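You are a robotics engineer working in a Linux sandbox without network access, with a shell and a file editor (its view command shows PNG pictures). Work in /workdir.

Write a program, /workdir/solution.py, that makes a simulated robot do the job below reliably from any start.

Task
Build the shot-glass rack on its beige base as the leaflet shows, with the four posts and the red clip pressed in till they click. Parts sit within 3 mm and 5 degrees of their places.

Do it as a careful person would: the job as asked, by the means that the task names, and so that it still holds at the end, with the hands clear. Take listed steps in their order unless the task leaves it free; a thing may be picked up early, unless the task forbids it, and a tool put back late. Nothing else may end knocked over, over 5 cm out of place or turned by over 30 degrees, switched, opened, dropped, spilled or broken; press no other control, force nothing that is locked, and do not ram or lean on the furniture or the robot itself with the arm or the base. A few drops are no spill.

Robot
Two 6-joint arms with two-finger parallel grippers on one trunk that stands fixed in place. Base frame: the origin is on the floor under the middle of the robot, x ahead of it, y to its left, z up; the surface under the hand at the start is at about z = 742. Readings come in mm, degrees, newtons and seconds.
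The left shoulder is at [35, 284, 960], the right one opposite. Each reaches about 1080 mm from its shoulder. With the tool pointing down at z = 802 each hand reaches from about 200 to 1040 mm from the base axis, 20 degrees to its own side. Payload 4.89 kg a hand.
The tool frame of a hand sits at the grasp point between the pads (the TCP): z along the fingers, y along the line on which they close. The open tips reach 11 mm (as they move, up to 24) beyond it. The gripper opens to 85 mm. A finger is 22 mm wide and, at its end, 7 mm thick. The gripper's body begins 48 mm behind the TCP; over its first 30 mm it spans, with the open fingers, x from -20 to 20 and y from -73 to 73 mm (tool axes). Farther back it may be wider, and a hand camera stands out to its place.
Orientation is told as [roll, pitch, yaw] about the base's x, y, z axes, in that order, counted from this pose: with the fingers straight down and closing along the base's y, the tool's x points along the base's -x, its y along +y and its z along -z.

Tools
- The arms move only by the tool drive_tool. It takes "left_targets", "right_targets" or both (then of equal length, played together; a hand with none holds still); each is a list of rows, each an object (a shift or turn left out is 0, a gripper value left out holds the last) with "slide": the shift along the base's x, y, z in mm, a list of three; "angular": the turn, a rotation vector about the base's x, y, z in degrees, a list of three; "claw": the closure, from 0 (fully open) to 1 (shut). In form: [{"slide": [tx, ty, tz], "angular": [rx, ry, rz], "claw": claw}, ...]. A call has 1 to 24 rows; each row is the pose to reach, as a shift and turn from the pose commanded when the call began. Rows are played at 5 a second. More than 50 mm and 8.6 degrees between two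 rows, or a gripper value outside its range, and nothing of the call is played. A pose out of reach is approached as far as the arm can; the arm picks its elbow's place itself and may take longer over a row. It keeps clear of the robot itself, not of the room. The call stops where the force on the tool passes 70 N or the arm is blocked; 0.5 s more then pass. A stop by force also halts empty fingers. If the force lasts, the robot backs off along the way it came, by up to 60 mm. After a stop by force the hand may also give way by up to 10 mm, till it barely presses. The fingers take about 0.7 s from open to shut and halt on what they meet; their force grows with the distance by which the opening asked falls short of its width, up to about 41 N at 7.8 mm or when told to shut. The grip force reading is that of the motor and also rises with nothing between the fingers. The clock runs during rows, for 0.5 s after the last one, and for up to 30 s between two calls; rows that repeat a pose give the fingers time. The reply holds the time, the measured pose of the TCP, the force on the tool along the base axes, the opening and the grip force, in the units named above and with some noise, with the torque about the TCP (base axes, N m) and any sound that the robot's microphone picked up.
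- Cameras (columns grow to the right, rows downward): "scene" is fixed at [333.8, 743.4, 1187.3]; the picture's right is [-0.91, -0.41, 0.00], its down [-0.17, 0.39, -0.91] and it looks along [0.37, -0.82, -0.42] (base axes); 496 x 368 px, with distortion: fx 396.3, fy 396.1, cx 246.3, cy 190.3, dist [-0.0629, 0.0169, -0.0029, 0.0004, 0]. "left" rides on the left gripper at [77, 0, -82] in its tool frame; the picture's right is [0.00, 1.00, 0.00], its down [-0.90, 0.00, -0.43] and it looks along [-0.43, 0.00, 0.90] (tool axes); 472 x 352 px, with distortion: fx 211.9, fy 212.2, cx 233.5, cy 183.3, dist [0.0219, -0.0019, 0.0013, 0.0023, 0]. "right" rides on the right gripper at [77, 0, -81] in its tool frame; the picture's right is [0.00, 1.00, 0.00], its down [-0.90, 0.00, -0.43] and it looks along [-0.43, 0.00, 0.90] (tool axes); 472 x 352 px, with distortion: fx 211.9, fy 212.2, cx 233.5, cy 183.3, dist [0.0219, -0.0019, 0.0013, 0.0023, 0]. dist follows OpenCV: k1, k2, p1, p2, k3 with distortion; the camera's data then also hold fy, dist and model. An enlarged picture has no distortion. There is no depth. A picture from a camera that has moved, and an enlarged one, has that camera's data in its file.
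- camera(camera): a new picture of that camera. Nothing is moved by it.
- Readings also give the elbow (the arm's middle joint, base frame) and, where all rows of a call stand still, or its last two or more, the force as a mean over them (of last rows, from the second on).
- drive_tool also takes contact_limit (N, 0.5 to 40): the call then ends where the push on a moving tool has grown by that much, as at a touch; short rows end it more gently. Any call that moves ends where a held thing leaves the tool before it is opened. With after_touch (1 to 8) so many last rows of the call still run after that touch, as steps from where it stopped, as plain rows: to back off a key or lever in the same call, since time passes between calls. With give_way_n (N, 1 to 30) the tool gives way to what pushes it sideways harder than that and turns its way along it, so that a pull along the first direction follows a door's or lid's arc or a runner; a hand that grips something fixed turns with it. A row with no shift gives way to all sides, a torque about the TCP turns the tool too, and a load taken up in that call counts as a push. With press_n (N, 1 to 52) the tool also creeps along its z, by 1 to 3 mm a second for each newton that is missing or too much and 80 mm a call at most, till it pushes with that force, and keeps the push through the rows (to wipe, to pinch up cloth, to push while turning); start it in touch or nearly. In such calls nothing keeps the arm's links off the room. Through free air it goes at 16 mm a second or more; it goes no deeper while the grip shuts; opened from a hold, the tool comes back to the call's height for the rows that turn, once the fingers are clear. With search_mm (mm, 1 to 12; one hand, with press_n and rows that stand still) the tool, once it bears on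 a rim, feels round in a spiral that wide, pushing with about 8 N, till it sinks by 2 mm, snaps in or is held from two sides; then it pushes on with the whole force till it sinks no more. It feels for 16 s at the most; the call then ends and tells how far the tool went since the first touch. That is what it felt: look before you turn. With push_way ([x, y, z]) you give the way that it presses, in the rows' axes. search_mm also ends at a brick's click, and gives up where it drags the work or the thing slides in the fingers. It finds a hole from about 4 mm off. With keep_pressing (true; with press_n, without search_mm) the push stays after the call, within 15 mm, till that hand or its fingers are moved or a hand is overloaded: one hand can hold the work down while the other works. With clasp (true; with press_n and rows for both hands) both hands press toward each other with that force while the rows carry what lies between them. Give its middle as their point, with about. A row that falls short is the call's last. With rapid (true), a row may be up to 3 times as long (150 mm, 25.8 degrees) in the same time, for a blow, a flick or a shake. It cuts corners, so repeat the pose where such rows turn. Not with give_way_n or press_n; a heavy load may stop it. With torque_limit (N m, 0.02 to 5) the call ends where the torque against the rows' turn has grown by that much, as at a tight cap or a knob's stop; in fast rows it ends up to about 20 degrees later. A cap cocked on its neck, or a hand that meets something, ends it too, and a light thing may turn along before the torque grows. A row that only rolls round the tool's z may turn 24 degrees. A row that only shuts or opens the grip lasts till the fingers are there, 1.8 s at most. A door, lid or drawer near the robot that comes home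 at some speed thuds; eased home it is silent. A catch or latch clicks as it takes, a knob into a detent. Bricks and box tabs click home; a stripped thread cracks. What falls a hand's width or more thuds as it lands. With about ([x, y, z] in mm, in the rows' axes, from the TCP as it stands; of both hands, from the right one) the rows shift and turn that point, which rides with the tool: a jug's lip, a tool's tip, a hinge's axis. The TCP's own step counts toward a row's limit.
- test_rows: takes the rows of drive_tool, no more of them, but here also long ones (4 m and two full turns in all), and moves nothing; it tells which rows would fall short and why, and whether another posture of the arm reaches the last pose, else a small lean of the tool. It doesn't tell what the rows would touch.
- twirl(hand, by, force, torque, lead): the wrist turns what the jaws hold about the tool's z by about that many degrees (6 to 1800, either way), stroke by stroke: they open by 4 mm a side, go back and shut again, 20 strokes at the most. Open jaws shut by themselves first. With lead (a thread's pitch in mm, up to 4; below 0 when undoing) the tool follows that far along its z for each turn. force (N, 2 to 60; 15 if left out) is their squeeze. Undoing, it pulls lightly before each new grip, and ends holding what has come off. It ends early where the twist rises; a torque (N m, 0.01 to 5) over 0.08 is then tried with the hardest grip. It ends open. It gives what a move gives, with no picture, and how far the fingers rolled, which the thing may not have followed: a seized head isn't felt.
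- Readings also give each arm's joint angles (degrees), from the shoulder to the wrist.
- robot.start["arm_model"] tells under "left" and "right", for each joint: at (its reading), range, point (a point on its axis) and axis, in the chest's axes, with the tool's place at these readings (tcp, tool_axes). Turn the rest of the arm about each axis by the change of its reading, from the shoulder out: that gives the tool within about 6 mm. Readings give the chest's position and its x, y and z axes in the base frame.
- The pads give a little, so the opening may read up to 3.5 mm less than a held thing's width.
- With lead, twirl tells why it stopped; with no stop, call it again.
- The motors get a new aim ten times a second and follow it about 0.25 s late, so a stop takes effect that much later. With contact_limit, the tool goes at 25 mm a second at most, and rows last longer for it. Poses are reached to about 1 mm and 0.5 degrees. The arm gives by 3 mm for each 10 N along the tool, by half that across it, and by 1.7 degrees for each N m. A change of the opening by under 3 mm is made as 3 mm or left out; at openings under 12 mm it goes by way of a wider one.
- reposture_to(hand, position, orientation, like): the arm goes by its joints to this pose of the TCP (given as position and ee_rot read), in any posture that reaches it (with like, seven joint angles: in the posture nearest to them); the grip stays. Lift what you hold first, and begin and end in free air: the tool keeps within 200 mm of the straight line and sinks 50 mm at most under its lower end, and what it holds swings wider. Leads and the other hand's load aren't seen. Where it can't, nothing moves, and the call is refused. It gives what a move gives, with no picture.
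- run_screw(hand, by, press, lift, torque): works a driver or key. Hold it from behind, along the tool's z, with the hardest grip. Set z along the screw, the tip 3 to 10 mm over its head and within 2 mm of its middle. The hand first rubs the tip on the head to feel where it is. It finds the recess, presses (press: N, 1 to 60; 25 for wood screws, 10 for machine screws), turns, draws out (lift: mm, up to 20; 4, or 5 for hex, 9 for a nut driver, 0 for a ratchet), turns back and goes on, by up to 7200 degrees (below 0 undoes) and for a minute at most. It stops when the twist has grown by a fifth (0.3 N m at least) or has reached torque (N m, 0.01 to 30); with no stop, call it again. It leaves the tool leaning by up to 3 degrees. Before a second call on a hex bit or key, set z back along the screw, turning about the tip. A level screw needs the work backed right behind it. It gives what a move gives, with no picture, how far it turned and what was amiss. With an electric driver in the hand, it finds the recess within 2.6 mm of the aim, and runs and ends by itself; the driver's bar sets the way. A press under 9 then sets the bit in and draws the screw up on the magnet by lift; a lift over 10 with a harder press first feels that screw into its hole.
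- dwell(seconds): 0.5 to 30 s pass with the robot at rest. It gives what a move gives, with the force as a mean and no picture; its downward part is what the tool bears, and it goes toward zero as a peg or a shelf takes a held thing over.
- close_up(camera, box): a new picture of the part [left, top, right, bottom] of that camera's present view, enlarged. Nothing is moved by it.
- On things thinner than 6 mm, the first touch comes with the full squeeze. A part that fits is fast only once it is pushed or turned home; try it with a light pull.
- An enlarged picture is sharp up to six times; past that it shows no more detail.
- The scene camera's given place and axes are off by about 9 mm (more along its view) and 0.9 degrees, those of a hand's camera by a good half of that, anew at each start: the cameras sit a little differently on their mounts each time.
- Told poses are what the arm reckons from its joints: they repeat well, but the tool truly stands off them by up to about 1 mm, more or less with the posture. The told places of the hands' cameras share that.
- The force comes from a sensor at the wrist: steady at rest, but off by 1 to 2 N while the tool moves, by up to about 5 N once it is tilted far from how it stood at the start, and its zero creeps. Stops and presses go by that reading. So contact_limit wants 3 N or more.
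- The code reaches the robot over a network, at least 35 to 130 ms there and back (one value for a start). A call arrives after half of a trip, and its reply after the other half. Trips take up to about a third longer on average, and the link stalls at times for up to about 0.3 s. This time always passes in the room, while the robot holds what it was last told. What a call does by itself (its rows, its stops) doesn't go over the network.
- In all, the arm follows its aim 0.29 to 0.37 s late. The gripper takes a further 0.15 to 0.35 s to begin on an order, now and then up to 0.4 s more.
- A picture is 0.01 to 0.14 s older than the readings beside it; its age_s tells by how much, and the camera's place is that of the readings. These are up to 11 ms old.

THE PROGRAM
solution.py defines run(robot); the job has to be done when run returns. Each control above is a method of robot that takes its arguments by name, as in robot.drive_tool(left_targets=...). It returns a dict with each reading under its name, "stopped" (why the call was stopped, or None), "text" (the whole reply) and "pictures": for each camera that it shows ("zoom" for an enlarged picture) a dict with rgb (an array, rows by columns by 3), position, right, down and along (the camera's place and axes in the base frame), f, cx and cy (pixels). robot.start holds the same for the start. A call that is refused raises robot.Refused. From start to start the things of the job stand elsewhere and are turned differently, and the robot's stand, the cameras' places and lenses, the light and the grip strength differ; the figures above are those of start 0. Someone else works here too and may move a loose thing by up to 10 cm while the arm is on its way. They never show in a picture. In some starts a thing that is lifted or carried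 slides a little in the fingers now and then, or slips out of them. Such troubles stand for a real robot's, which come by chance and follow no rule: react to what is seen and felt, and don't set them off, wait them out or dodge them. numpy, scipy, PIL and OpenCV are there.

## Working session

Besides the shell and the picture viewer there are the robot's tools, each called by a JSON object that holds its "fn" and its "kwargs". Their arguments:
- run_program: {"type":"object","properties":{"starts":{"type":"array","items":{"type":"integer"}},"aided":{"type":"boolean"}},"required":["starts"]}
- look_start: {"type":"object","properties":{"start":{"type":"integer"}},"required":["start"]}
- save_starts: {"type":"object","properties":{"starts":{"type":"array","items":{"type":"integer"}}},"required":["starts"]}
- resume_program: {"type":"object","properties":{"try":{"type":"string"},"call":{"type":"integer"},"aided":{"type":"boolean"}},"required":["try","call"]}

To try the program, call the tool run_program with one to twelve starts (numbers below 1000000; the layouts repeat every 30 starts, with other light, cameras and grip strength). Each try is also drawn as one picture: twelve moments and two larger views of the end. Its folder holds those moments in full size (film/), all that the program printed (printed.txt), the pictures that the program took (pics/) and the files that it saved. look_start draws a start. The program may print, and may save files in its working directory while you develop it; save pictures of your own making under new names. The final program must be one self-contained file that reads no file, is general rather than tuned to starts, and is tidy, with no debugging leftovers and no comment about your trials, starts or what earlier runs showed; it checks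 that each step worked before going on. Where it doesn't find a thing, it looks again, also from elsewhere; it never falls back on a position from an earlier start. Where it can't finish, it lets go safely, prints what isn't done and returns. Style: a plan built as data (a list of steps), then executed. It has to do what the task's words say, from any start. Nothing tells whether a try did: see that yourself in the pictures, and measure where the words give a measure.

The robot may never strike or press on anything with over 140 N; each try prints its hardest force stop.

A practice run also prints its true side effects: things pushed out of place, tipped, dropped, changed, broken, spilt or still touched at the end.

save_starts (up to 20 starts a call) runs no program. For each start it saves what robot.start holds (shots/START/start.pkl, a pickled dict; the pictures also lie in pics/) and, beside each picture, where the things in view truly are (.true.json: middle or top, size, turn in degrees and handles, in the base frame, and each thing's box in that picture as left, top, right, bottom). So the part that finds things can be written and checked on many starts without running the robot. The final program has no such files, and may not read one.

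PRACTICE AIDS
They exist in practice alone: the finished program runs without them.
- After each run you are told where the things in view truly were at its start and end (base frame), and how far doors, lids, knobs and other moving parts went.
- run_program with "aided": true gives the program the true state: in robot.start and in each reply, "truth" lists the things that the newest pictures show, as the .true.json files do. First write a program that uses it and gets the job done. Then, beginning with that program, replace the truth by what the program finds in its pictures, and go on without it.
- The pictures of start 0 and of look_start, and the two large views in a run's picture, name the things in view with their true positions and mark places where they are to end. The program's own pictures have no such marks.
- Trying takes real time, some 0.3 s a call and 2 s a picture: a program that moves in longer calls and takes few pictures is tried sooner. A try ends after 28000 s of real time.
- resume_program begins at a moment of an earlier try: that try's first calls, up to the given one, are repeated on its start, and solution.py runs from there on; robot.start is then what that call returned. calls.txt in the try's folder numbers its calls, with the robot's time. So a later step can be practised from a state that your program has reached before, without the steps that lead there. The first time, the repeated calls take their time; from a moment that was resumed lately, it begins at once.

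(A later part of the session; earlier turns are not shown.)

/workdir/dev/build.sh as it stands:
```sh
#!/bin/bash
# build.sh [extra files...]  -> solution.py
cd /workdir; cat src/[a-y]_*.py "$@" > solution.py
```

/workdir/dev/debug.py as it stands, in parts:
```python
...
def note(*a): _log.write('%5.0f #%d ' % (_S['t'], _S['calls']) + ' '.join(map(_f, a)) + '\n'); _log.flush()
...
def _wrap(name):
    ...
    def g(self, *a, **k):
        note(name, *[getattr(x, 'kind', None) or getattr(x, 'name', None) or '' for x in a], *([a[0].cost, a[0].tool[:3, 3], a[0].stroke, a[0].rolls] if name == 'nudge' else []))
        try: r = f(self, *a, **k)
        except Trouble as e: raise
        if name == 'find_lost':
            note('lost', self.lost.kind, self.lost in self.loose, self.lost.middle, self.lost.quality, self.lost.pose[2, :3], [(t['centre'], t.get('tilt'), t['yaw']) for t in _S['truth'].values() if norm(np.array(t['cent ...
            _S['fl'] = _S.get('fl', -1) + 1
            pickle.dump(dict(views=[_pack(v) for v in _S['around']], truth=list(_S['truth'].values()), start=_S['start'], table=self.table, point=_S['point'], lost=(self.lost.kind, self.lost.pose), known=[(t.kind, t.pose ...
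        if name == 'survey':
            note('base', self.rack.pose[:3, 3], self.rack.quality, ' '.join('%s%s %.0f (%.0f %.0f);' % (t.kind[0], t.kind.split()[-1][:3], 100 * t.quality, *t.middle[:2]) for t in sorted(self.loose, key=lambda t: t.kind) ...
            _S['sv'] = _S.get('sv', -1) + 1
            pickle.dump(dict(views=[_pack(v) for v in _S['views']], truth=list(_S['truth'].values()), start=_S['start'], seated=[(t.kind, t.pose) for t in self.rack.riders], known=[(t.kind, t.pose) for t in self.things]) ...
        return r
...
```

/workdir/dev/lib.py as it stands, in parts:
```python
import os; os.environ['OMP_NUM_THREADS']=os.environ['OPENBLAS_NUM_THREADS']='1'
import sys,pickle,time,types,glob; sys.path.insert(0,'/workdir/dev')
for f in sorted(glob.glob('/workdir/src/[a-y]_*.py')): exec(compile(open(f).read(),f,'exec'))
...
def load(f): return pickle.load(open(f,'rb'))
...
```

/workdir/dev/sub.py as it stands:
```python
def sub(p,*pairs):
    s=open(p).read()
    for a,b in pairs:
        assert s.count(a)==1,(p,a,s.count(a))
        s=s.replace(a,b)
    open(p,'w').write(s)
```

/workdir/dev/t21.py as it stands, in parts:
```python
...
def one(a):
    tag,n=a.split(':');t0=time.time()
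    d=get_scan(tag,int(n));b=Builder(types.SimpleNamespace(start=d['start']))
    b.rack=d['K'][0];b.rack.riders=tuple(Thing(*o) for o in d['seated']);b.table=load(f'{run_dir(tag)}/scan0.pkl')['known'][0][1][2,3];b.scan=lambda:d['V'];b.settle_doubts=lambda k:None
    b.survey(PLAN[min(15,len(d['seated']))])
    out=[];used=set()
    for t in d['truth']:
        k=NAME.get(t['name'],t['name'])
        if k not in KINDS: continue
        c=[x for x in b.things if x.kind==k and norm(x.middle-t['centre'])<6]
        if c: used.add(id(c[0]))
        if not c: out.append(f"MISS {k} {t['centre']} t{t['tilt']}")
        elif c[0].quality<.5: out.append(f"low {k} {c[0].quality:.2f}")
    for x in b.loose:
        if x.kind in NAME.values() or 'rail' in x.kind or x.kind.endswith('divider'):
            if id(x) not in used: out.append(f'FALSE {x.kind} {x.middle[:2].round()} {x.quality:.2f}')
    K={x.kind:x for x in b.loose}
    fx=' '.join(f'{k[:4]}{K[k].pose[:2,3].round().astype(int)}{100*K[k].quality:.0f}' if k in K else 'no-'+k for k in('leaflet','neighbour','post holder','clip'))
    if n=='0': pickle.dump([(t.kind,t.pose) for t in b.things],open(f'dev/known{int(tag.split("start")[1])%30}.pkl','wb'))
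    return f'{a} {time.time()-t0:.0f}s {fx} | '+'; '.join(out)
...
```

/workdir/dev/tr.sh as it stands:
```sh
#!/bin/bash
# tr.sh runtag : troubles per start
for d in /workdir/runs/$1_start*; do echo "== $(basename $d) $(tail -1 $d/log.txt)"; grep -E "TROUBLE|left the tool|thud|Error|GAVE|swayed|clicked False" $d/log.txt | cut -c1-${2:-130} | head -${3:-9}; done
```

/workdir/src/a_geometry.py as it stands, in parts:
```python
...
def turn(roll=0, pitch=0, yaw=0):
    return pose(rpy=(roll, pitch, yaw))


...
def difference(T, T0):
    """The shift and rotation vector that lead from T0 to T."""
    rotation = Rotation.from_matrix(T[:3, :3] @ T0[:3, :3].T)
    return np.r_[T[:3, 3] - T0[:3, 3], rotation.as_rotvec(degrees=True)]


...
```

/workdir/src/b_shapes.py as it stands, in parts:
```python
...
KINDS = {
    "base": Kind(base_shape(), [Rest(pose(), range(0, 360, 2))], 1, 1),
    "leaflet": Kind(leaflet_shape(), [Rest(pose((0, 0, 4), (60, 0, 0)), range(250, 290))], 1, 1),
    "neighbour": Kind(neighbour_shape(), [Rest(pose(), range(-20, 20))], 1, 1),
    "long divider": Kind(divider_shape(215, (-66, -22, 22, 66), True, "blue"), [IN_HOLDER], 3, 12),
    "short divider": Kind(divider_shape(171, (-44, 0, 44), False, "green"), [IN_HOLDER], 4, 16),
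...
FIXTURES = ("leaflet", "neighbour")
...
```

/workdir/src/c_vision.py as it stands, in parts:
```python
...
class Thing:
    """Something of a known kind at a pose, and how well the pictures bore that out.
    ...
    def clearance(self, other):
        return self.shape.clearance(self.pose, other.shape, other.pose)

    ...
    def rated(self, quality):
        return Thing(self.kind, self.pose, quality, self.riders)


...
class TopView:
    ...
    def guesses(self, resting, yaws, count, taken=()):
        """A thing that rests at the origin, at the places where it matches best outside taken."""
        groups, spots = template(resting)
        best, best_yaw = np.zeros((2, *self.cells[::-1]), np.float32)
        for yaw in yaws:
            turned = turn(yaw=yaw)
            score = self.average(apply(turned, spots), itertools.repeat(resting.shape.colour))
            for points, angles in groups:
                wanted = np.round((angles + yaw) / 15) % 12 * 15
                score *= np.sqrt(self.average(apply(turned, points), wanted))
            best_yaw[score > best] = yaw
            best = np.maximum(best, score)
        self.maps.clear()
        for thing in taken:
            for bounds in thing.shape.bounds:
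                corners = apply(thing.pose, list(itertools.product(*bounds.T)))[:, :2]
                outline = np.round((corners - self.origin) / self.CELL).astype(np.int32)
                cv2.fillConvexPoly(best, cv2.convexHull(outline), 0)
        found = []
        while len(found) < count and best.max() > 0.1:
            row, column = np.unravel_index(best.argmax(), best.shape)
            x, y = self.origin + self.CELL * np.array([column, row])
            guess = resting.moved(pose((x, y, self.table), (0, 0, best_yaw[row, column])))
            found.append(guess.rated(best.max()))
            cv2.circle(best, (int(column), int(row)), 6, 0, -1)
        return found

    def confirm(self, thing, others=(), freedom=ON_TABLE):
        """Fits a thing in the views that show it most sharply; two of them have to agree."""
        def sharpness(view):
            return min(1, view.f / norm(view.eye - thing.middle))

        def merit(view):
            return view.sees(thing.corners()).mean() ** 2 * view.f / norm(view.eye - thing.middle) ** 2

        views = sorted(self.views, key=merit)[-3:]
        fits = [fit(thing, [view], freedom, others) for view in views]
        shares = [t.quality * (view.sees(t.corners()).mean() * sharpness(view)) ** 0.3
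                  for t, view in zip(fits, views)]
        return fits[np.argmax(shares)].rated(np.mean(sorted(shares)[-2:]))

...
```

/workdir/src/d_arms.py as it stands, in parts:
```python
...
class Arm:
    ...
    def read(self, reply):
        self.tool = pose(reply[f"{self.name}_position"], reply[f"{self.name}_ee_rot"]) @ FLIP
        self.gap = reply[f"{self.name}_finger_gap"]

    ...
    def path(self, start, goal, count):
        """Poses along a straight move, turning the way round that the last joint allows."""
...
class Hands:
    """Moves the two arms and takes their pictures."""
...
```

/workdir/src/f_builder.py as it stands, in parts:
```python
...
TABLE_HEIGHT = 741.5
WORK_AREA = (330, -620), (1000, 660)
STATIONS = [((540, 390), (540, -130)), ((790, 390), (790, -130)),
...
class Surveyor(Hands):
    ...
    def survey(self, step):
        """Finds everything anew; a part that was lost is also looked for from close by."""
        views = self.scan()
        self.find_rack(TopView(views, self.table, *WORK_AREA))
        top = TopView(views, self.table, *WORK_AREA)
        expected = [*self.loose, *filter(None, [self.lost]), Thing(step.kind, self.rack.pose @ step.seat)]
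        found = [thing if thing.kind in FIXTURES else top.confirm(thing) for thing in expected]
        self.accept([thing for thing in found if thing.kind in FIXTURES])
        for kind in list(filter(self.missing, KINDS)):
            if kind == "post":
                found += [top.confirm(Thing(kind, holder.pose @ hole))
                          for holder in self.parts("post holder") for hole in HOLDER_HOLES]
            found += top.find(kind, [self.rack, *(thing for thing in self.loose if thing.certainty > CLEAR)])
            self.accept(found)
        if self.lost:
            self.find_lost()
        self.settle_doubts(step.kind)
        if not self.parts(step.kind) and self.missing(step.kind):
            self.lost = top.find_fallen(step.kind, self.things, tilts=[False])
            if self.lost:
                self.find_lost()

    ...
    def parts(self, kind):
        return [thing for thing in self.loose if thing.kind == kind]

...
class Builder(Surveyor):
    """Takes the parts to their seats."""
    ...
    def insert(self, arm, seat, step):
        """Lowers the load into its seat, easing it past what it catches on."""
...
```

```bash
cd /workdir && python3 dev/t21.py 015_start21:0 015_start21:1 015_start21:2 015_start24:0 015_start24:3 015_start25:0 | cut -c1-250; python3 - <<'EOF'
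import sys; sys.path.insert(0,'dev')
from sub import sub
sub('src/c_vision.py',
("""        views = sorted(self.views, key=merit)[-3:]
""","""        views = sorted(self.views, key=merit)[-3:]
        others = [other for other in others if thing.clearance(other) < 30]
"""),
("""        found = []
        for rest in KINDS[kind].rests:
            for guess in self.guesses(Thing(kind, rest.pose), rest.yaws, KINDS[kind].places, taken):
                seen = self.confirm(guess)
                found.append(seen.rated(float(guess.quality > 0.35)) if kind in FIXTURES else seen)
                if np.ptp(rest.yaws) > 180:
                    turned = guess.pose @ inv(rest.pose) @ turn(yaw=180) @ rest.pose
                    found.append(self.confirm(Thing(kind, turned)))
        return found""",
"""        holders = [thing for thing in known if (kind + thing.kind).count("holder") == 1]
        found = []
        for rest in KINDS[kind].rests:
            for guess in self.guesses(Thing(kind, rest.pose), rest.yaws, KINDS[kind].places, taken):
                seen = self.confirm(guess, holders)
                found.append(seen.rated(float(guess.quality > 0.55)) if kind in FIXTURES else seen)
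                if np.ptp(rest.yaws) > 180:
                    turned = guess.pose @ inv(rest.pose) @ turn(yaw=180) @ rest.pose
                    found.append(self.confirm(Thing(kind, turned)))
        return found"""))
EOF
```

```text
015_start21:0 27s leaf[946  83]100 neig[825 554]100 post[894 108]74 clip[ 874 -101]83 | 
015_start21:1 27s leaf[947  82]100 neig[824 554]100 post[893 107]63 clip[ 874 -101]56 | MISS post [895.0, 349.0, 751.0] t90; MISS post [912.0, 236.0, 751.0] t90; FALSE post [ 596. -286.] 0.45; FALSE post [899. 342.] 0.41
015_start21:2 25s leaf[946  84]100 neig[825 553]100 post[893 107]68 clip[910 -78]55 | MISS post [895.0, 349.0, 751.0] t90; MISS post [912.0, 236.0, 751.0] t90; FALSE post [896. 342.] 0.44; FALSE post [909. 243.] 0.37
015_start24:0 27s leaf[847  90]100 neig[724 603]100 post[782 167]81 clip[782  13]77 | low long divider 0.47; low long divider 0.43; low short divider 0.45; low short divider 0.50; low short divider 0.27
015_start24:3 24s leaf[848  90]100 neig[724 603]100 post[782 167]81 no-clip | 
015_start25:0 26s leaf[794  72]100 neig[675 555]100 post[744 126]82 clip[748 -71]64 | 
```

```bash
cd /workdir && python3 - <<'EOF'
import sys; sys.path.insert(0,'dev')
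from sub import sub
sub('src/c_vision.py',
("""        others = [other for other in others if thing.clearance(other) < 30]
""","""        others = [t for t in others if t.kind != thing.kind and thing.clearance(t) < 30]
"""),
("""        holders = [thing for thing in known if (kind + thing.kind).count("holder") == 1]
""",""),
("seen = self.confirm(guess, holders)","seen = self.confirm(guess, known)"),
("found.append(self.confirm(Thing(kind, turned)))","found.append(self.confirm(Thing(kind, turned), known))"))
sub('src/f_builder.py',
("WORK_AREA = (330, -620), (1000, 660)","WORK_AREA = (330, -620), (1030, 660)"),
("else top.confirm(thing) for thing in expected]","else top.confirm(thing, self.things) for thing in expected]"),
("top.confirm(Thing(kind, holder.pose @ hole))","top.confirm(Thing(kind, holder.pose @ hole), [holder])"))
sub('dev/t21.py',("for k in('leaflet','neighbour','post holder','clip'))","for k in('leaflet','divider holder','post holder','clip'))+' posts '+' '.join('%.0f'%(100*x.quality) for x in b.parts('post'))"))
EOF
time python3 dev/t21.py $(for r in runs/01[345]*; do echo $(basename $r):0; done) | cut -c1-250
```

```text
013_start12:0 28s leaf[793 -17]100 divi[ 564 -208]81 post[735 135]71 clip[735 -55]58 posts 80 79 76 52 | low short divider 0.49; low short divider 0.47
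013_start14:0 29s leaf[800 110]100 divi[ 567 -173]78 post[743 175]82 clip[743  57]66 posts 83 83 80 70 | low short divider 0.47
013_start16:0 28s leaf[793 119]100 divi[ 560 -181]76 post[741 193]82 clip[766 -48]69 posts 85 80 68 65 | low long divider 0.45
013_start17:0 27s leaf[792 120]100 divi[ 521 -158]72 post[743 175]82 clip[ 695 -146]61 posts 87 75 74 70 | low short divider 0.50
013_start19:0 26s leaf[796 -67]100 divi[ 521 -356]72 post[743 -25]74 clip[ 683 -318]67 posts 83 74 72 63 | 
013_start3:0 27s leaf[794 -32]100 divi[ 559 -320]63 post[746  29]73 clip[ 736 -133]59 posts 84 79 74 69 | low long divider 0.49; low short divider 0.44
013_start4:0 26s leaf[892  71]100 divi[ 727 -232]69 post[854 140]75 clip[782 -33]71 posts 79 76 73 61 | 
013_start8:0 26s leaf[792  69]100 divi[ 524 -210]59 post[742 126]72 clip[ 807 -189]68 posts 83 81 76 74 | low short divider 0.45; low short divider 0.46
014_start10:0 22s leaf[843  22]100 divi[ 645 -245]61 post[790  89]69 clip[ 789 -147]68 posts 84 77 67 63 | low long divider 0.46; low long divider 0.45; low long divider 0.48; low short divider 0.47; low short divider 0.43
014_start11:0 23s leaf[843  21]100 divi[ 573 -269]59 post[791  44]77 clip[ 724 -118]77 posts 77 76 71 68 | 
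014_start13:0 23s leaf[841  79]100 divi[ 624 -228]38 post[787  68]61 clip[ 812 -108]65 posts 84 83 75 72 | low long divider 0.48; low long divider 0.47; low short divider 0.44; low short divider 0.29
014_start15:0 25s leaf[842  18]100 divi[ 605 -281]68 post[793  74]80 clip[792 -42]73 posts 75 74 74 64 | 
014_start17:0 28s leaf[792 120]100 divi[ 521 -158]72 post[742 175]82 clip[ 695 -146]62 posts 84 83 74 72 | 
014_start18:0 25s leaf[845 -82]100 divi[ 587 -364]64 post[794 -26]74 clip[ 798 -269]74 posts 81 77 70 69 | 
014_start19:0 27s leaf[796 -67]100 divi[ 522 -358]56 post[743 -25]74 clip[ 682 -318]65 posts 78 73 70 68 | 
014_start2:0 29s leaf[803 134]100 divi[ 582 -160]79 post[743 177]82 clip[ 776 -167]68 posts 74 72 69 55 | low short divider 0.45
015_start20:0 26s leaf[900  33]100 divi[ 663 -265]54 post[820  54]81 clip[ 860 -146]76 posts 79 78 78 73 | low short divider 0.43
015_start21:0 26s leaf[946  83]100 divi[ 656 -198]73 post[894 108]74 clip[ 874 -101]83 posts 76 64 60 59 | 
015_start22:0 26s leaf[896 -77]100 divi[ 662 -355]56 post[844 -24]74 clip[ 811 -206]65 posts 84 75 60 55 | low short divider 0.43
015_start23:0 29s leaf[848 -18]100 divi[ 579 -320]70 post[759 -68]63 clip[ 820 -348]66 posts 89 83 77 73 | 
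015_start24:0 27s leaf[847  90]100 divi[641 -73]28 post[782 167]81 clip[782  13]77 posts 80 76 72 72 | low long divider 0.47; low long divider 0.43; low short divider 0.45; low short divider 0.50; low short divider 0.27
015_start25:0 27s leaf[794  72]100 divi[ 519 -175]79 post[744 126]82 clip[748 -71]64 posts 83 82 80 66 | 
015_start26:0 26s leaf[897  16]100 divi[ 643 -252]66 post[832  89]74 clip[ 803 -150]75 posts 81 80 78 61 | low long divider 0.49; low short divider 0.24; low short divider 0.47
015_start27:0 26s leaf[843  22]100 divi[ 572 -233]69 post[793  76]81 clip[ 708 -345]63 posts 87 76 73 68 | 
real	5m20.257s
user	10m11.343s
sys	0m13.590s
```

```bash
cd /workdir && cat > dev/drops.py <<'EOF'


# ================= practice only: the hand opens in mid-air, to exercise the recovery
_play = Hands.play; _carry = Builder.carry_out
def _carry2(self, step):
    if 'rng' not in _S:
        _S['rng'] = np.random.default_rng(int(abs(sum(self.robot.start['left_position'])) * 10) + DROP_SEED)
        _S['drops'] = set(_S['rng'].choice(DROP_STEPS, DROP_COUNT, replace=False)); note('DROPS', sorted(map(int, _S['drops'])))
    _S['fuse'] = _S['rng'].uniform(60, 560) if len(self.rack.riders if self.rack else ()) in _S['drops'] else np.inf
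    return _carry(self, step)
Builder.carry_out = _carry2
def _play2(self, paths, claw=None, **options):
    arm = next((a for a in paths if a.load), None)
    if arm and claw is None and _S['fuse'] < np.inf and options.get('contact_limit', 12) == 12 and 'press_n' not in options:
        path = paths[arm]; way = np.cumsum([norm((b - a)[:3, 3]) for a, b in zip([arm.tool, *path], path)])
        k = int(np.searchsorted(way, _S['fuse'])); _S['fuse'] -= way[-1]
        if options and _S['fuse'] > 0 and norm((path[-1][:3, 3] - self.rack.middle)[:2]) < 170 and _S['rng'].random() < .6: k = len(path) // 2
        if k < len(path):
            _S['fuse'] = np.inf
            rows = [difference(T, arm.tool).tolist() for T in (path + path[-1:] * 4)[:min(24, k + 4)]]
            self.robot.drive_tool(**{arm.name + '_targets': [dict(slide=s[:3], angular=s[3:], claw=1 if j < k else 1 - (arm.gap + 14) / 85) for j, s in enumerate(rows)]})
            r = self.robot.drive_tool(**{arm.name + '_targets': [dict(claw=1 - (arm.gap + 14) / 85)] * 2}); arm.read(r)
            note('FORCED DROP', arm.load.kind, arm.name, arm.tool[:3, 3], 'rack', self.rack.middle)
            return _play(self, {arm: [arm.tool] * 2}, claw=1.0)
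    return _play(self, paths, claw, **options)
Hands.play = _play2
DROP_SEED, DROP_STEPS, DROP_COUNT = 0, range(16), 3
EOF
python3 - <<'EOF'
import sys; sys.path.insert(0,'/workdir/dev')
from sub import sub
sub('/workdir/dev/debug.py',("if norm(np.array(t['centre']) - self.lost.middle) < 45])","if t['name'].endswith(self.lost.kind) and norm(np.array(t['centre']) - self.lost.middle) < 150])"))
sub('/workdir/dev/tr.sh',("TROUBLE|left","FORCED|TROUBLE|left"))
EOF
dev/build.sh dev/debug.py dev/drops.py && python3 -c "import solution" && rm -f log.txt
```

```text
(no output)
```

{"fn": "run_program", "kwargs": {"starts": [28,29,5,6,11,15,2,10], "aided": true}}

```text
start 28: the program ran to its end; ended at 1427 s after 707 calls; force stops 0; side effects: none; picture: runs/016_start28/film.png
truly, at the start (base frame, mm): glass rack base middle [569.0, 67.0, 762.0], turned -4.0 degrees; long divider middle [655.0, -158.0, 771.0], turned 12.0 degrees; long divider middle [669.0, -224.0, 771.0], turned 12.0 degrees; long divider middle [690.0, -324.0, 771.0], turned 12.0 degrees; short divider middle [662.0, -191.0, 771.0], turned 12.0 degrees; short divider middle [676.0, -257.0, 771.0], turned 12.0 degrees; short divider middle [683.0, -291.0, 771.0], turned 12.0 degrees; short divider middle [697.0, -357.0, 771.0], turned 12.0 degrees; long rail middle [615.0, 226.0, 749.0], turned 0.0 degrees; short rail middle [618.0, 271.0, 749.0], turned 177.0 degrees; long rail middle [665.0, 325.0, 749.0], turned 0.0 degrees; short rail middle [727.0, 393.0, 749.0], turned 169.0 degrees; corner post middle [745.0, 27.0, 751.0], turned -112.0 degrees; corner post middle [789.0, 268.0, 751.0], turned 108.0 degrees; corner post middle [760.0, 187.0, 751.0], turned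 -3.0 degrees; corner post middle [803.0, -5.0, 783.0], turned -88.0 degrees
truly, at the end (base frame, mm): glass rack base middle [570.0, 65.0, 762.0], turned -7.0 degrees; long divider middle [570.0, 68.0, 772.0], turned -6.0 degrees; long divider middle [575.0, 112.0, 772.0], turned -6.0 degrees; long divider middle [565.0, 24.0, 772.0], turned -7.0 degrees; short divider middle [548.0, 70.0, 773.0], turned 83.0 degrees; short divider middle [592.0, 66.0, 773.0], turned -97.0 degrees; short divider middle [505.0, 75.0, 773.0], turned 83.0 degrees; short divider middle [636.0, 60.0, 773.0], turned 83.0 degrees; long rail middle [581.0, 162.0, 832.0], turned -6.0 degrees; short rail middle [687.0, 55.0, 831.0], turned -97.0 degrees; long rail middle [559.0, -27.0, 832.0], turned -6.0 degrees; short rail middle [454.0, 81.0, 831.0], turned 84.0 degrees; corner post middle [443.0, -13.0, 807.0], turned -34.0 degrees; corner post middle [697.0, 149.0, 807.0], turned 113.0 degrees; corner post middle [464.0, 176.0, 807.0], turned -34.0 degrees; corner post middle [675.0, -40.0, 807.0], turned -96.0 degrees

start 29: the program ran to its end; ended at 2075 s after 967 calls; force stops 0; side effects: none; picture: runs/016_start29/film.png
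truly, at the start (base frame, mm): glass rack base middle [725.0, 154.0, 762.0], turned -92.0 degrees; long divider middle [690.0, -34.0, 771.0], turned 7.0 degrees; long divider middle [698.0, -101.0, 771.0], turned 7.0 degrees; long divider middle [711.0, -202.0, 771.0], turned 7.0 degrees; short divider middle [694.0, -67.0, 771.0], turned 7.0 degrees; short divider middle [702.0, -135.0, 771.0], turned 7.0 degrees; short divider middle [707.0, -169.0, 771.0], turned 7.0 degrees; short divider middle [715.0, -236.0, 771.0], turned 7.0 degrees; long rail middle [751.0, 314.0, 749.0], turned -1.0 degrees; short rail middle [688.0, 367.0, 749.0], turned -6.0 degrees; long rail middle [699.0, 423.0, 749.0], turned -3.0 degrees; short rail middle [808.0, 483.0, 749.0], turned -1.0 degrees; corner post middle [919.0, 403.0, 751.0], turned -143.0 degrees; corner post middle [895.0, 60.0, 751.0], turned 147.0 degrees; corner post middle [885.0, -202.0, 751.0], turned -110.0 degrees; corner post middle [878.0, 118.0, 783.0], turned -98.0 degrees
truly, at the end (base frame, mm): glass rack base middle [726.0, 155.0, 762.0], turned -92.0 degrees; long divider middle [730.0, 154.0, 772.0], turned 88.0 degrees; long divider middle [773.0, 153.0, 772.0], turned -92.0 degrees; long divider middle [685.0, 156.0, 773.0], turned 88.0 degrees; short divider middle [730.0, 176.0, 773.0], turned -2.0 degrees; short divider middle [732.0, 220.0, 773.0], turned -2.0 degrees; short divider middle [729.0, 133.0, 773.0], turned -2.0 degrees; short divider middle [727.0, 88.0, 773.0], turned -2.0 degrees; long rail middle [824.0, 151.0, 832.0], turned -92.0 degrees; short rail middle [733.0, 272.0, 831.0], turned -2.0 degrees; long rail middle [634.0, 158.0, 832.0], turned -92.0 degrees;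 short rail middle [725.0, 37.0, 831.0], turned -2.0 degrees; corner post middle [630.0, 41.0, 807.0], turned -32.0 degrees; corner post middle [638.0, 275.0, 807.0], turned 169.0 degrees; corner post middle [820.0, 34.0, 807.0], turned -120.0 degrees; corner post middle [828.0, 268.0, 807.0], turned -2.0 degrees

start 5: the program ran to its end; ended at 1373 s after 706 calls; force stops 0; side effects: none; picture: runs/016_start5/film.png
truly, at the start (base frame, mm): glass rack base middle [619.0, -98.0, 762.0], turned 91.0 degrees; long divider middle [661.0, -276.0, 771.0], turned 10.0 degrees; long divider middle [673.0, -343.0, 771.0], turned 10.0 degrees; long divider middle [691.0, -443.0, 771.0], turned 10.0 degrees; short divider middle [667.0, -310.0, 771.0], turned 10.0 degrees; short divider middle [679.0, -376.0, 771.0], turned 10.0 degrees; short divider middle [685.0, -410.0, 771.0], turned 10.0 degrees; short divider middle [697.0, -477.0, 771.0], turned 10.0 degrees; long rail middle [678.0, 105.0, 749.0], turned 1.0 degrees; short rail middle [685.0, 181.0, 749.0], turned -1.0 degrees; long rail middle [709.0, 231.0, 749.0], turned 0.0 degrees; short rail middle [747.0, 287.0, 749.0], turned -2.0 degrees; corner post middle [893.0, 186.0, 751.0], turned -126.0 degrees; corner post middle [774.0, 2.0, 783.0], turned -88.0 degrees; corner post middle [776.0, -48.0, 783.0], turned -88.0 degrees; corner post middle [841.0, -161.0, 751.0], turned 112.0 degrees
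truly, at the end (base frame, mm): glass rack base middle [620.0, -86.0, 762.0], turned 89.0 degrees; long divider middle [617.0, -86.0, 772.0], turned 89.0 degrees; long divider middle [573.0, -85.0, 772.0], turned 89.0 degrees; long divider middle [661.0, -86.0, 772.0], turned 89.0 degrees; short divider middle [616.0, -108.0, 773.0], turned 179.0 degrees; short divider middle [617.0, -64.0, 773.0], turned -1.0 degrees; short divider middle [616.0, -151.0, 773.0], turned -1.0 degrees; short divider middle [618.0, -19.0, 773.0], turned -1.0 degrees; long rail middle [522.0, -85.0, 832.0], turned -91.0 degrees; short rail middle [618.0, 31.0, 831.0], turned -1.0 degrees; long rail middle [713.0, -87.0, 832.0], turned -91.0 degrees; short rail middle [616.0, -203.0, 831.0], turned -1.0 degrees; corner post middle [713.0, 30.0, 807.0], turned 110.0 degrees; corner post middle [711.0, -204.0, 807.0], turned -120.0 degrees; corner post middle [521.0, -202.0, 807.0], turned 117.0 degrees; corner post middle [523.0, 32.0, 807.0], turned 29.0 degrees

start 6: the program ran to its end; ended at 1705 s after 794 calls; force stops 0; side effects: none; picture: runs/016_start6/film.png
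truly, at the start (base frame, mm): glass rack base middle [580.0, 4.0, 762.0], turned -94.0 degrees; long divider middle [526.0, -186.0, 771.0], turned -1.0 degrees; long divider middle [524.0, -254.0, 771.0], turned -1.0 degrees; long divider middle [522.0, -356.0, 771.0], turned -1.0 degrees; short divider middle [525.0, -220.0, 771.0], turned -1.0 degrees; short divider middle [523.0, -288.0, 771.0], turned -1.0 degrees; short divider middle [523.0, -322.0, 771.0], turned -1.0 degrees; short divider middle [521.0, -390.0, 771.0], turned -1.0 degrees; long rail middle [615.0, 171.0, 749.0], turned 0.0 degrees; short rail middle [621.0, 223.0, 749.0], turned 1.0 degrees; long rail middle [705.0, 266.0, 749.0], turned -2.0 degrees; short rail middle [675.0, 356.0, 749.0], turned 8.0 degrees; corner post middle [741.0, 139.0, 751.0], turned -13.0 degrees; corner post middle [743.0, 50.0, 783.0], turned -90.0 degrees; corner post middle [745.0, -305.0, 751.0], turned 62.0 degrees; corner post middle [743.0, -50.0, 783.0], turned -90.0 degrees
truly, at the end (base frame, mm): glass rack base middle [580.0, 11.0, 762.0], turned -95.0 degrees; long divider middle [583.0, 10.0, 772.0], turned 86.0 degrees; long divider middle [539.0, 14.0, 772.0], turned 85.0 degrees; long divider middle [627.0, 7.0, 772.0], turned 85.0 degrees; short divider middle [578.0, -55.0, 773.0], turned -5.0 degrees; short divider middle [582.0, -12.0, 773.0], turned -5.0 degrees; short divider middle [585.0, 32.0, 773.0], turned -4.0 degrees; short divider middle [589.0, 76.0, 773.0], turned -4.0 degrees; long rail middle [615.0, 171.0, 749.0], turned 0.0 degrees; short rail middle [621.0, 223.0, 749.0], turned 1.0 degrees; long rail middle [705.0, 266.0, 749.0], turned -2.0 degrees; short rail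 middle [675.0, 356.0, 749.0], turned 8.0 degrees; corner post middle [498.0, 135.0, 807.0], turned -150.0 degrees; corner post middle [687.0, 120.0, 807.0], turned -96.0 degrees; corner post middle [479.0, -99.0, 807.0], turned 179.0 degrees; corner post middle [506.0, -76.0, 772.0], turned 131.0 degrees
Stopped because the fingers met something on their way to the post. Not fitted: post, long rail, long rail, short rail, short rail

start 11: the program ran to its end; ended at 866 s after 466 calls; force stops 0; side effects: none; picture: runs/016_start11/film.png
truly, at the start (base frame, mm): glass rack base middle [600.0, 83.0, 762.0], turned 2.0 degrees; long divider middle [590.0, -170.0, 771.0], turned -11.0 degrees; long divider middle [577.0, -237.0, 771.0], turned -11.0 degrees; long divider middle [558.0, -337.0, 771.0], turned -11.0 degrees; short divider middle [584.0, -203.0, 771.0], turned -11.0 degrees; short divider middle [571.0, -270.0, 771.0], turned -11.0 degrees; short divider middle [564.0, -303.0, 771.0], turned -11.0 degrees; short divider middle [551.0, -370.0, 771.0], turned -11.0 degrees; long rail middle [665.0, 221.0, 749.0], turned 0.0 degrees; short rail middle [669.0, 276.0, 749.0], turned 3.0 degrees; long rail middle [653.0, 334.0, 749.0], turned -178.0 degrees; short rail middle [668.0, 387.0, 749.0], turned -4.0 degrees; corner post middle [818.0, 208.0, 751.0], turned -128.0 degrees; corner post middle [793.0, 68.0, 783.0], turned -96.0 degrees; corner post middle [788.0, 18.0, 783.0], turned -96.0 degrees; corner post middle [755.0, -243.0, 751.0], turned 55.0 degrees
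truly, at the end (base frame, mm): glass rack base middle [601.0, 84.0, 762.0], turned 2.0 degrees; long divider middle [602.0, 43.0, 773.0], turned 2.0 degrees; long divider middle [599.0, 131.0, 772.0], turned 2.0 degrees; long divider middle [601.0, 87.0, 772.0], turned 2.0 degrees; short divider middle [534.0, 84.0, 773.0], turned 92.0 degrees; short divider middle [463.0, -81.0, 743.0], turned 37.0 degrees; short divider middle [623.0, 88.0, 773.0], turned 92.0 degrees; short divider middle [578.0, 86.0, 773.0], turned 92.0 degrees; long rail middle [665.0, 221.0, 749.0], turned 0.0 degrees; short rail middle [669.0, 276.0, 749.0], turned 3.0 degrees; long rail middle [653.0, 334.0, 749.0], turned -178.0 degrees; short rail middle [668.0, 387.0, 749.0], turned -4.0 degrees; corner post middle [818.0, 208.0, 751.0], turned -128.0 degrees; corner post middle [793.0, 68.0, 783.0], turned -96.0 degrees; corner post middle [788.0, 18.0, 783.0], turned -96.0 degrees; corner post middle [755.0, -243.0, 751.0], turned 55.0 degrees
Stopped because no short divider is found that the hands can take to its seat. Not fitted: short divider, clip, post, post, post, post, long rail, long rail, short rail, short rail

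start 15: the program ran to its end; ended at 1168 s after 569 calls; force stops 0; side effects: none; picture: runs/016_start15/film.png
truly, at the start (base frame, mm): glass rack base middle [576.0, 38.0, 762.0], turned 167.0 degrees; long divider middle [633.0, -182.0, 771.0], turned -16.0 degrees; long divider middle [615.0, -248.0, 771.0], turned -16.0 degrees; long divider middle [588.0, -346.0, 771.0], turned -16.0 degrees; short divider middle [624.0, -215.0, 771.0], turned -16.0 degrees; short divider middle [606.0, -280.0, 771.0], turned -16.0 degrees; short divider middle [597.0, -313.0, 771.0], turned -16.0 degrees; short divider middle [578.0, -379.0, 771.0], turned -16.0 degrees; long rail middle [658.0, 222.0, 749.0], turned -3.0 degrees; short rail middle [655.0, 273.0, 749.0], turned 0.0 degrees; long rail middle [634.0, 323.0, 749.0], turned 3.0 degrees; short rail middle [607.0, 389.0, 749.0], turned -1.0 degrees; corner post middle [849.0, 308.0, 750.0], turned 23.0 degrees; corner post middle [815.0, -179.0, 751.0], turned -104.0 degrees; corner post middle [816.0, -288.0, 751.0], turned 122.0 degrees; corner post middle [819.0, 222.0, 751.0], turned 94.0 degrees
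truly, at the end (base frame, mm): glass rack base middle [584.0, 52.0, 762.0], turned 167.0 degrees; long divider middle [584.0, 49.0, 772.0], turned -13.0 degrees; long divider middle [574.0, 6.0, 772.0], turned -13.0 degrees; long divider middle [594.0, 92.0, 772.0], turned -13.0 degrees; short divider middle [519.0, 64.0, 773.0], turned 77.0 degrees; short divider middle [648.0, 34.0, 773.0], turned 77.0 degrees; short divider middle [562.0, 54.0, 773.0], turned 77.0 degrees; short divider middle [605.0, 44.0, 773.0], turned 77.0 degrees; long rail middle [658.0, 222.0, 749.0], turned -3.0 degrees; short rail middle [655.0, 273.0, 749.0], turned 0.0 degrees; long rail middle [634.0, 323.0, 749.0], turned 3.0 degrees; short rail middle [607.0, 389.0, 749.0], turned -1.0 degrees; corner post middle [849.0, 308.0, 750.0], turned 23.0 degrees; corner post middle [815.0, -179.0, 751.0], turned -104.0 degrees; corner post middle [816.0, -288.0, 751.0], turned 122.0 degrees; corner post middle [819.0, 222.0, 751.0], turned 94.0 degrees
Stopped because the clip does not lie as it did. Not fitted: clip, post, post, post, post, long rail, long rail, short rail, short rail

start 2: the program ran to its end; ended at 954 s after 443 calls; force stops 0; side effects: none; picture: runs/016_start2/film.png
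truly, at the start (base frame, mm): glass rack base middle [554.0, 102.0, 762.0], turned -8.0 degrees; long divider middle [581.0, -59.0, 771.0], turned 2.0 degrees; long divider middle [582.0, -127.0, 771.0], turned 2.0 degrees; long divider middle [585.0, -229.0, 771.0], turned 2.0 degrees; short divider middle [582.0, -93.0, 771.0], turned 2.0 degrees; short divider middle [583.0, -161.0, 771.0], turned 2.0 degrees; short divider middle [584.0, -195.0, 771.0], turned 2.0 degrees; short divider middle [586.0, -263.0, 771.0], turned 2.0 degrees; long rail middle [543.0, 319.0, 749.0], turned -2.0 degrees; short rail middle [605.0, 373.0, 749.0], turned 0.0 degrees; long rail middle [586.0, 420.0, 749.0], turned 2.0 degrees; short rail middle [682.0, 469.0, 749.0], turned 0.0 degrees; corner post middle [788.0, 291.0, 751.0], turned 25.0 degrees; corner post middle [638.0, 257.0, 751.0], turned -1.0 degrees; corner post middle [758.0, -65.0, 751.0], turned 126.0 degrees; corner post middle [813.0, 402.0, 750.0], turned -10.0 degrees
truly, at the end (base frame, mm): glass rack base middle [550.0, 75.0, 762.0], turned -7.0 degrees; long divider middle [550.0, 78.0, 773.0], turned -7.0 degrees; long divider middle [558.0, 104.0, 768.0], turned -7.0 degrees; long divider middle [584.0, -232.0, 771.0], turned 1.0 degrees; short divider middle [582.0, -96.0, 771.0], turned 1.0 degrees; short divider middle [583.0, -164.0, 771.0], turned 1.0 degrees; short divider middle [584.0, -198.0, 771.0], turned 1.0 degrees; short divider middle [585.0, -266.0, 771.0], turned 1.0 degrees; long rail middle [543.0, 319.0, 749.0], turned -2.0 degrees; short rail middle [605.0, 373.0, 749.0], turned 0.0 degrees; long rail middle [586.0, 420.0, 749.0], turned 2.0 degrees; short rail middle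 [682.0, 469.0, 749.0], turned 0.0 degrees; corner post middle [788.0, 291.0, 751.0], turned 25.0 degrees; corner post middle [638.0, 257.0, 751.0], turned -1.0 degrees; corner post middle [758.0, -65.0, 751.0], turned 126.0 degrees; corner post middle [813.0, 402.0, 750.0], turned -10.0 degrees
Stopped because the jaws did not close on the long divider. Not fitted: long divider, long divider, short divider, short divider, short divider, short divider, clip, post, post, post, post, long rail, long rail, short rail, short rail

start 10: the program ran to its end; ended at 1552 s after 688 calls; force stops 0; side effects: none; picture: runs/016_start10/film.png
truly, at the start (base frame, mm): glass rack base middle [642.0, 50.0, 762.0], turned -88.0 degrees; long divider middle [608.0, -150.0, 771.0], turned 22.0 degrees; long divider middle [634.0, -213.0, 771.0], turned 22.0 degrees; long divider middle [673.0, -307.0, 771.0], turned 22.0 degrees; short divider middle [621.0, -181.0, 771.0], turned 22.0 degrees; short divider middle [647.0, -244.0, 771.0], turned 22.0 degrees; short divider middle [660.0, -276.0, 771.0], turned 22.0 degrees; short divider middle [686.0, -338.0, 771.0], turned 22.0 degrees; long rail middle [634.0, 224.0, 749.0], turned 3.0 degrees; short rail middle [655.0, 273.0, 749.0], turned 0.0 degrees; long rail middle [641.0, 335.0, 749.0], turned 1.0 degrees; short rail middle [665.0, 378.0, 749.0], turned -2.0 degrees; corner post middle [856.0, 296.0, 750.0], turned 102.0 degrees; corner post middle [806.0, -80.0, 751.0], turned 58.0 degrees; corner post middle [828.0, 145.0, 751.0], turned 92.0 degrees; corner post middle [791.0, 14.0, 783.0], turned -90.0 degrees
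truly, at the end (base frame, mm): glass rack base middle [640.0, 50.0, 762.0], turned -86.0 degrees; long divider middle [643.0, 50.0, 773.0], turned 94.0 degrees; long divider middle [687.0, 52.0, 772.0], turned 94.0 degrees; long divider middle [599.0, 47.0, 772.0], turned 94.0 degrees; short divider middle [642.0, 72.0, 773.0], turned 4.0 degrees; short divider middle [645.0, 28.0, 773.0], turned 4.0 degrees; short divider middle [639.0, 116.0, 773.0], turned 4.0 degrees; short divider middle [648.0, -16.0, 773.0], turned 4.0 degrees; long rail middle [634.0, 224.0, 749.0], turned 3.0 degrees; short rail middle [655.0, 273.0, 749.0], turned 0.0 degrees; long rail middle [641.0, 335.0, 749.0], turned 1.0 degrees; short rail middle [665.0, 378.0, 749.0], turned -2.0 degrees; corner post middle [856.0, 296.0, 750.0], turned 102.0 degrees; corner post middle [630.0, -2.0, 781.0], turned 70.0 degrees; corner post middle [828.0, 145.0, 751.0], turned 92.0 degrees; corner post middle [791.0, 14.0, 783.0], turned -90.0 degrees
Stopped because the fingers met something on their way to the post. Not fitted: post, post, post, post, long rail, long rail, short rail, short rail
```

```bash
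cd /workdir; for s in 28 29 5 6 11 15 2 10; do echo "== $s"; grep -E "FORCED|TROUBLE|left the tool|Error| lost " runs/016_start$s/log.txt | cut -c1-190 | head -14; done
```

```text
== 28
  233 #125 FORCED DROP short divider right [594.7 -72.7 910.9] rack [572.8  67.7 762.3]
  234 #126 TROUBLE the short divider slipped out of the jaws
  293 #157 lost short divider True [ 637.1 -142.6  779.3] 1 [0.2 0.  1. ] [([636.0, -143.0, 779.0], 9, 27.0), ([676.0, -257.0, 771.0], 0, 12.0)]
  366 #190 FORCED DROP short divider right [ 630.9 -137.8  911.1] rack [572.7  68.  762.3]
  368 #191 TROUBLE the short divider slipped out of the jaws
  426 #222 lost short divider True [ 656.3 -188.4  764.5] 1 [ 0.  1. -0.] [([655.0, -188.0, 763.0], 90, 23.0), ([683.0, -291.0, 771.0], 0, 12.0)]
  605 #310 FORCED DROP clip right [604.2 -44.7 911. ] rack [572.8  68.2 762.4]
  607 #311 TROUBLE the clip slipped out of the jaws
  663 #342 lost clip False [604.  -44.6 879.6] 1 [-0. -0.  1.] []
  834 #420 lost post False [760.5 187.4 751.2] 0.63 [ 0.  1. -0.] [([789.0, 268.0, 751.0], 90, 108.0), ([760.0, 188.0, 752.0], 90, 87.0)]
  927 #458 lost post False [760.1 187.7 751.2] 1 [ 0.  1. -0.] [([789.0, 268.0, 751.0], 90, 108.0), ([760.0, 196.0, 751.0], 90, 87.0)]
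== 29
  276 #145 FORCED DROP short divider right [702.5  39.  910.6] rack [725.3 153.  761.8]
  278 #146 TROUBLE the short divider slipped out of the jaws
  338 #177 lost short divider False [724.5  39.7 879.7] 1 [-0. -0.  1.] []
  444 #219 TROUBLE no short divider is found that the hands can take to its seat
  514 #252 lost short divider False [728.6 152.4 788. ] 0.20 [-0.   0.9 -0.5] [([729.0, 175.0, 773.0], 0, -2.0), ([731.0, 219.0, 773.0], 0, -2.0), ([728.0, 132.0, 773.0], 0, -2.0)]
  514 #252 TROUBLE no short divider is found that the hands can take to its seat
  596 #282 lost short divider False [728.6 152.4 788. ] 0.20 [-0.   0.9 -0.5] [([729.0, 175.0, 773.0], 0, -2.0), ([731.0, 219.0, 773.0], 0, -2.0), ([728.0, 132.0, 773.0], 0, -2.0)]
  605 #286 TROUBLE the short divider does not lie as it did
  667 #318 lost short divider True [716.7 -82.2 763.7] 1 [0. 1. 0.] [([716.0, -82.0, 763.0], 90, 5.0)]
  761 #357 lost short divider True [725.3 -81.6 759.4] 1 [-0.1  1.   0. ] [([724.0, -81.0, 760.0], 90, 5.0)]
  861 #401 FORCED DROP clip right [651.1 -17.1 945.5] rack [726.  153.3 761.9]
  863 #402 TROUBLE the clip slipped out of the jaws
  917 #433 lost clip False [657.8  -3.3 935.6] 1 [0.3 0.9 0.3] []
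 1220 #586     R {}  gap 0.00 F [0.4, 0.1, 0.3] z 835.40 stopped in row 3 (right hand): the held thing left the tool; the commanded pose is now the measured one
== 5
  218 #116 FORCED DROP short divider right [ 603.3 -157.5  911.3] rack [617.8 -97.1 762.5]
  219 #117 TROUBLE the short divider slipped out of the jaws
  277 #148 lost short divider True [ 651.7 -242.8  767. ] 1 [-0.1  0.8  0.5] [([652.0, -244.0, 767.0], 58, -2.0), ([679.0, -376.0, 771.0], 0, 10.0)]
  379 #187 lost short divider True [ 653.3 -235.5  768.1] 1 [-0.1  0.8  0.6] [([653.0, -236.0, 768.0], 55, -5.0), ([680.0, -373.0, 771.0], 0, 10.0)]
  481 #226 lost short divider False [ 653.3 -235.5  768.1] 1 [-0.1  0.8  0.6] [([653.0, -232.0, 769.0], 51, -5.0), ([681.0, -367.0, 771.0], 0, 11.0)]
  560 #265 lost short divider False [ 654.  -231.1  768.1] 1 [-0.1  0.8  0.6] [([651.0, -221.0, 767.0], 0, -6.0), ([681.0, -367.0, 771.0], 0, 11.0)]
  577 #271 TROUBLE the fingers met something on their way to the short divider
  637 #305 lost short divider False [ 649.5 -220.7  771.5] 1 [-0. -0.  1.] [([651.0, -221.0, 767.0], 0, -6.0), ([681.0, -367.0, 771.0], 0, 11.0)]
  788 #387 FORCED DROP short divider right [ 637.2 -244.9  911. ] rack [619.4 -85.9 762.5]
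  790 #388 TROUBLE the short divider slipped out of the jaws
  845 #419 lost short divider False [ 658.8 -243.1  880. ] 1 [-0. -0.  1.] [([616.0, -153.0, 773.0], 0, -1.0)]
== 6
  180 #95 FORCED DROP long divider right [537.1 -14.8 852.2] rack [578.5   4.3 761.8]
  182 #96 TROUBLE the long divider slipped out of the jaws
  239 #128 lost long divider True [538.3   9.3 794.7] 1 [0.1 0.  1. ] [([582.0, 4.0, 773.0], 0, 87.0), ([538.0, 8.0, 795.0], 6, 86.0), ([627.0, 1.0, 773.0], 0, 87.0)]
  669 #358 FORCED DROP post right [491.3 -96.  911.1] rack [579.6  11.  761.9]
  671 #359 TROUBLE the post slipped out of the jaws
  724 #390 lost post False [491.6 -95.9 890.8] 1 [ 0. -0.  1.] [([511.0, -81.0, 796.0], 74, 92.0)]
  932 #450 TROUBLE the fingers met something on their way to the post
  989 #484 lost post False [517.1 146.8 750.8] 0.62 [ 0.  1. -0.] [([498.0, 134.0, 807.0], 0, -150.0)]
 1019 #491 TROUBLE no post is found that the hands can take to its seat
 1077 #521 TROUBLE no post is found that the hands can take to its seat
 1130 #551 TROUBLE no post is found that the hands can take to its seat
 1205 #588 lost post True [510.1 -80.7 796.4] 1 [-1.  -0.   0.3] [([479.0, -99.0, 807.0], 0, 179.0), ([511.0, -81.0, 796.0], 74, 94.0)]
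 1247 #594 TROUBLE the fingers met something on their way to the post
 1300 #628 lost post False [510.1 -80.7 796.4] 1 [-1.  -0.   0.3] [([479.0, -99.0, 807.0], 0, 179.0), ([511.0, -81.0, 796.0], 74, 94.0)]
== 11
  297 #163 FORCED DROP short divider right [542.8 -77.8 910.6] rack [601.6  83.9 761.9]
  299 #164 TROUBLE the short divider slipped out of the jaws
  355 #195 lost short divider True [464.7 -80.  742.7] 1 [0. 1. 0.] [([463.0, -80.0, 743.0], 90, 37.0)]
  355 #195 TROUBLE no short divider is found that the hands can take to its seat
  424 #225 lost short divider False [464.7 -80.  742.7] 1 [0. 1. 0.] [([463.0, -80.0, 743.0], 90, 37.0)]
  460 #245 TROUBLE no short divider is found that the hands can take to its seat
  486 #270 TROUBLE no short divider is found that the hands can take to its seat
  528 #294 TROUBLE no short divider is found that the hands can take to its seat
  572 #318 TROUBLE no short divider is found that the hands can take to its seat
  615 #342 TROUBLE no short divider is found that the hands can take to its seat
  660 #366 TROUBLE no short divider is found that the hands can take to its seat
  702 #390 TROUBLE no short divider is found that the hands can take to its seat
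  747 #414 TROUBLE no short divider is found that the hands can take to its seat
  791 #438 TROUBLE no short divider is found that the hands can take to its seat
== 15
  404 #222 FORCED DROP clip left [543.   89.8 945.7] rack [576.4  38.  761.6]
  406 #223 TROUBLE the clip slipped out of the jaws
  459 #254 lost clip False [543.3  80.6 919.1] 1 [-0.   0.3  0.9] []
  503 #261 lost clip False [488.8  24.2 804.8] 0.43 [-0.1  0.1  1. ] []
  503 #261 TROUBLE no clip is found that the hands can take to its seat
  562 #291 lost clip True [480.   29.2 778.2] 1 [ 0.1 -0.1  1. ] []
  594 #297 TROUBLE the fingers met something on their way to the clip
  651 #331 lost clip True [480.9  30.3 793.2] 1 [-0.   1.  -0.2] []
  689 #338 TROUBLE the jaws did not close on the clip
  745 #372 lost clip True [494.8  45.3 774.7] 1 [0.1 0.2 1. ] []
  784 #378 TROUBLE the fingers met something on their way to the clip
  841 #412 lost clip False [494.8  45.3 774.7] 1 [0.1 0.2 1. ] []
  860 #416 TROUBLE the clip does not lie as it did
  916 #448 lost clip False [493.7  45.5 774.7] 1 [0.1 0.2 1. ] []
== 2
  141 #72 FORCED DROP long divider left [538.1 153.  911.1] rack [553.  102.7 761.5]
  143 #73 TROUBLE the long divider slipped out of the jaws
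  198 #104 lost long divider True [562.1 133.  767.5] 1 [-0.2  1.   0. ] [([554.0, 106.0, 772.0], 0, -8.0), ([563.0, 132.0, 768.0], 90, -8.0)]
  247 #111 TROUBLE the jaws did not close on the long divider
  310 #145 lost long divider False [562.1 133.  767.5] 1 [-0.2  1.   0. ] [([553.0, 104.0, 773.0], 1, -8.0), ([562.0, 130.0, 768.0], 90, -8.0)]
  332 #152 TROUBLE the jaws did not close on the long divider
  392 #186 lost long divider False [561.8 130.8 767.5] 1 [-0.2  1.   0. ] [([553.0, 103.0, 773.0], 0, -8.0), ([562.0, 129.0, 768.0], 90, -8.0)]
  415 #193 TROUBLE the jaws did not close on the long divider
  478 #227 lost long divider False [561.8 129.4 767.5] 1 [-0.2  1.   0. ] [([553.0, 102.0, 772.0], 0, -9.0), ([561.0, 128.0, 768.0], 90, -9.0)]
  501 #234 TROUBLE the jaws did not close on the long divider
  561 #268 lost long divider False [561.1 129.2 767.5] 1 [-0.2  1.   0. ] [([553.0, 101.0, 773.0], 1, -9.0), ([561.0, 127.0, 768.0], 90, -9.0)]
  584 #275 TROUBLE the jaws did not close on the long divider
  646 #309 lost long divider False [561.1 127.3 767.5] 1 [-0.2  1.   0. ] [([553.0, 99.0, 772.0], 0, -9.0), ([561.0, 125.0, 768.0], 90, -9.0)]
  669 #316 TROUBLE the jaws did not close on the long divider
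== 10
  178 #94 FORCED DROP long divider right [600.2  27.  910.9] rack [640.6  50.6 761.6]
  180 #95 TROUBLE the long divider slipped out of the jaws
  237 #126 lost long divider False [599.3  49.1 880.7] 1 [-0.  0.  1.] [([645.0, 50.0, 773.0], 1, 93.0), ([689.0, 52.0, 773.0], 0, 93.0)]
  282 #133 lost long divider True [622.2 -92.6 810.3] 1 [0.3 0.1 0.9] [([645.0, 50.0, 773.0], 1, 93.0), ([619.0, -95.0, 800.0], 23, 66.0)]
  646 #311 FORCED DROP post right [567.7 -17.2 964.6] rack [642.1  51.1 761.6]
  647 #312 TROUBLE the post slipped out of the jaws
  698 #343 lost post True [564.1  28.3 817.7] 1 [-0.1  0.1 -1. ] [([631.0, -1.0, 781.0], 27, 69.0)]
  731 #349 TROUBLE the jaws did not close on the post
  781 #381 lost post True [587.5   9.7 756.5] 1 [-1.  0. -0.] [([631.0, -1.0, 781.0], 27, 69.0)]
  820 #385 TROUBLE the post does not lie as it did
  874 #419 lost post True [588.4  -0.7 748.1] 1 [-1. -0.  0.] [([631.0, -1.0, 781.0], 27, 69.0)]
  929 #432 TROUBLE the fingers met something on their way to the post
  983 #466 lost post True [575.8  39.9 767.3] 1 [-1.   0.  -0.1] [([637.0, -2.0, 781.0], 25, 71.0)]
 1027 #472 TROUBLE the fingers met something on their way to the post
```

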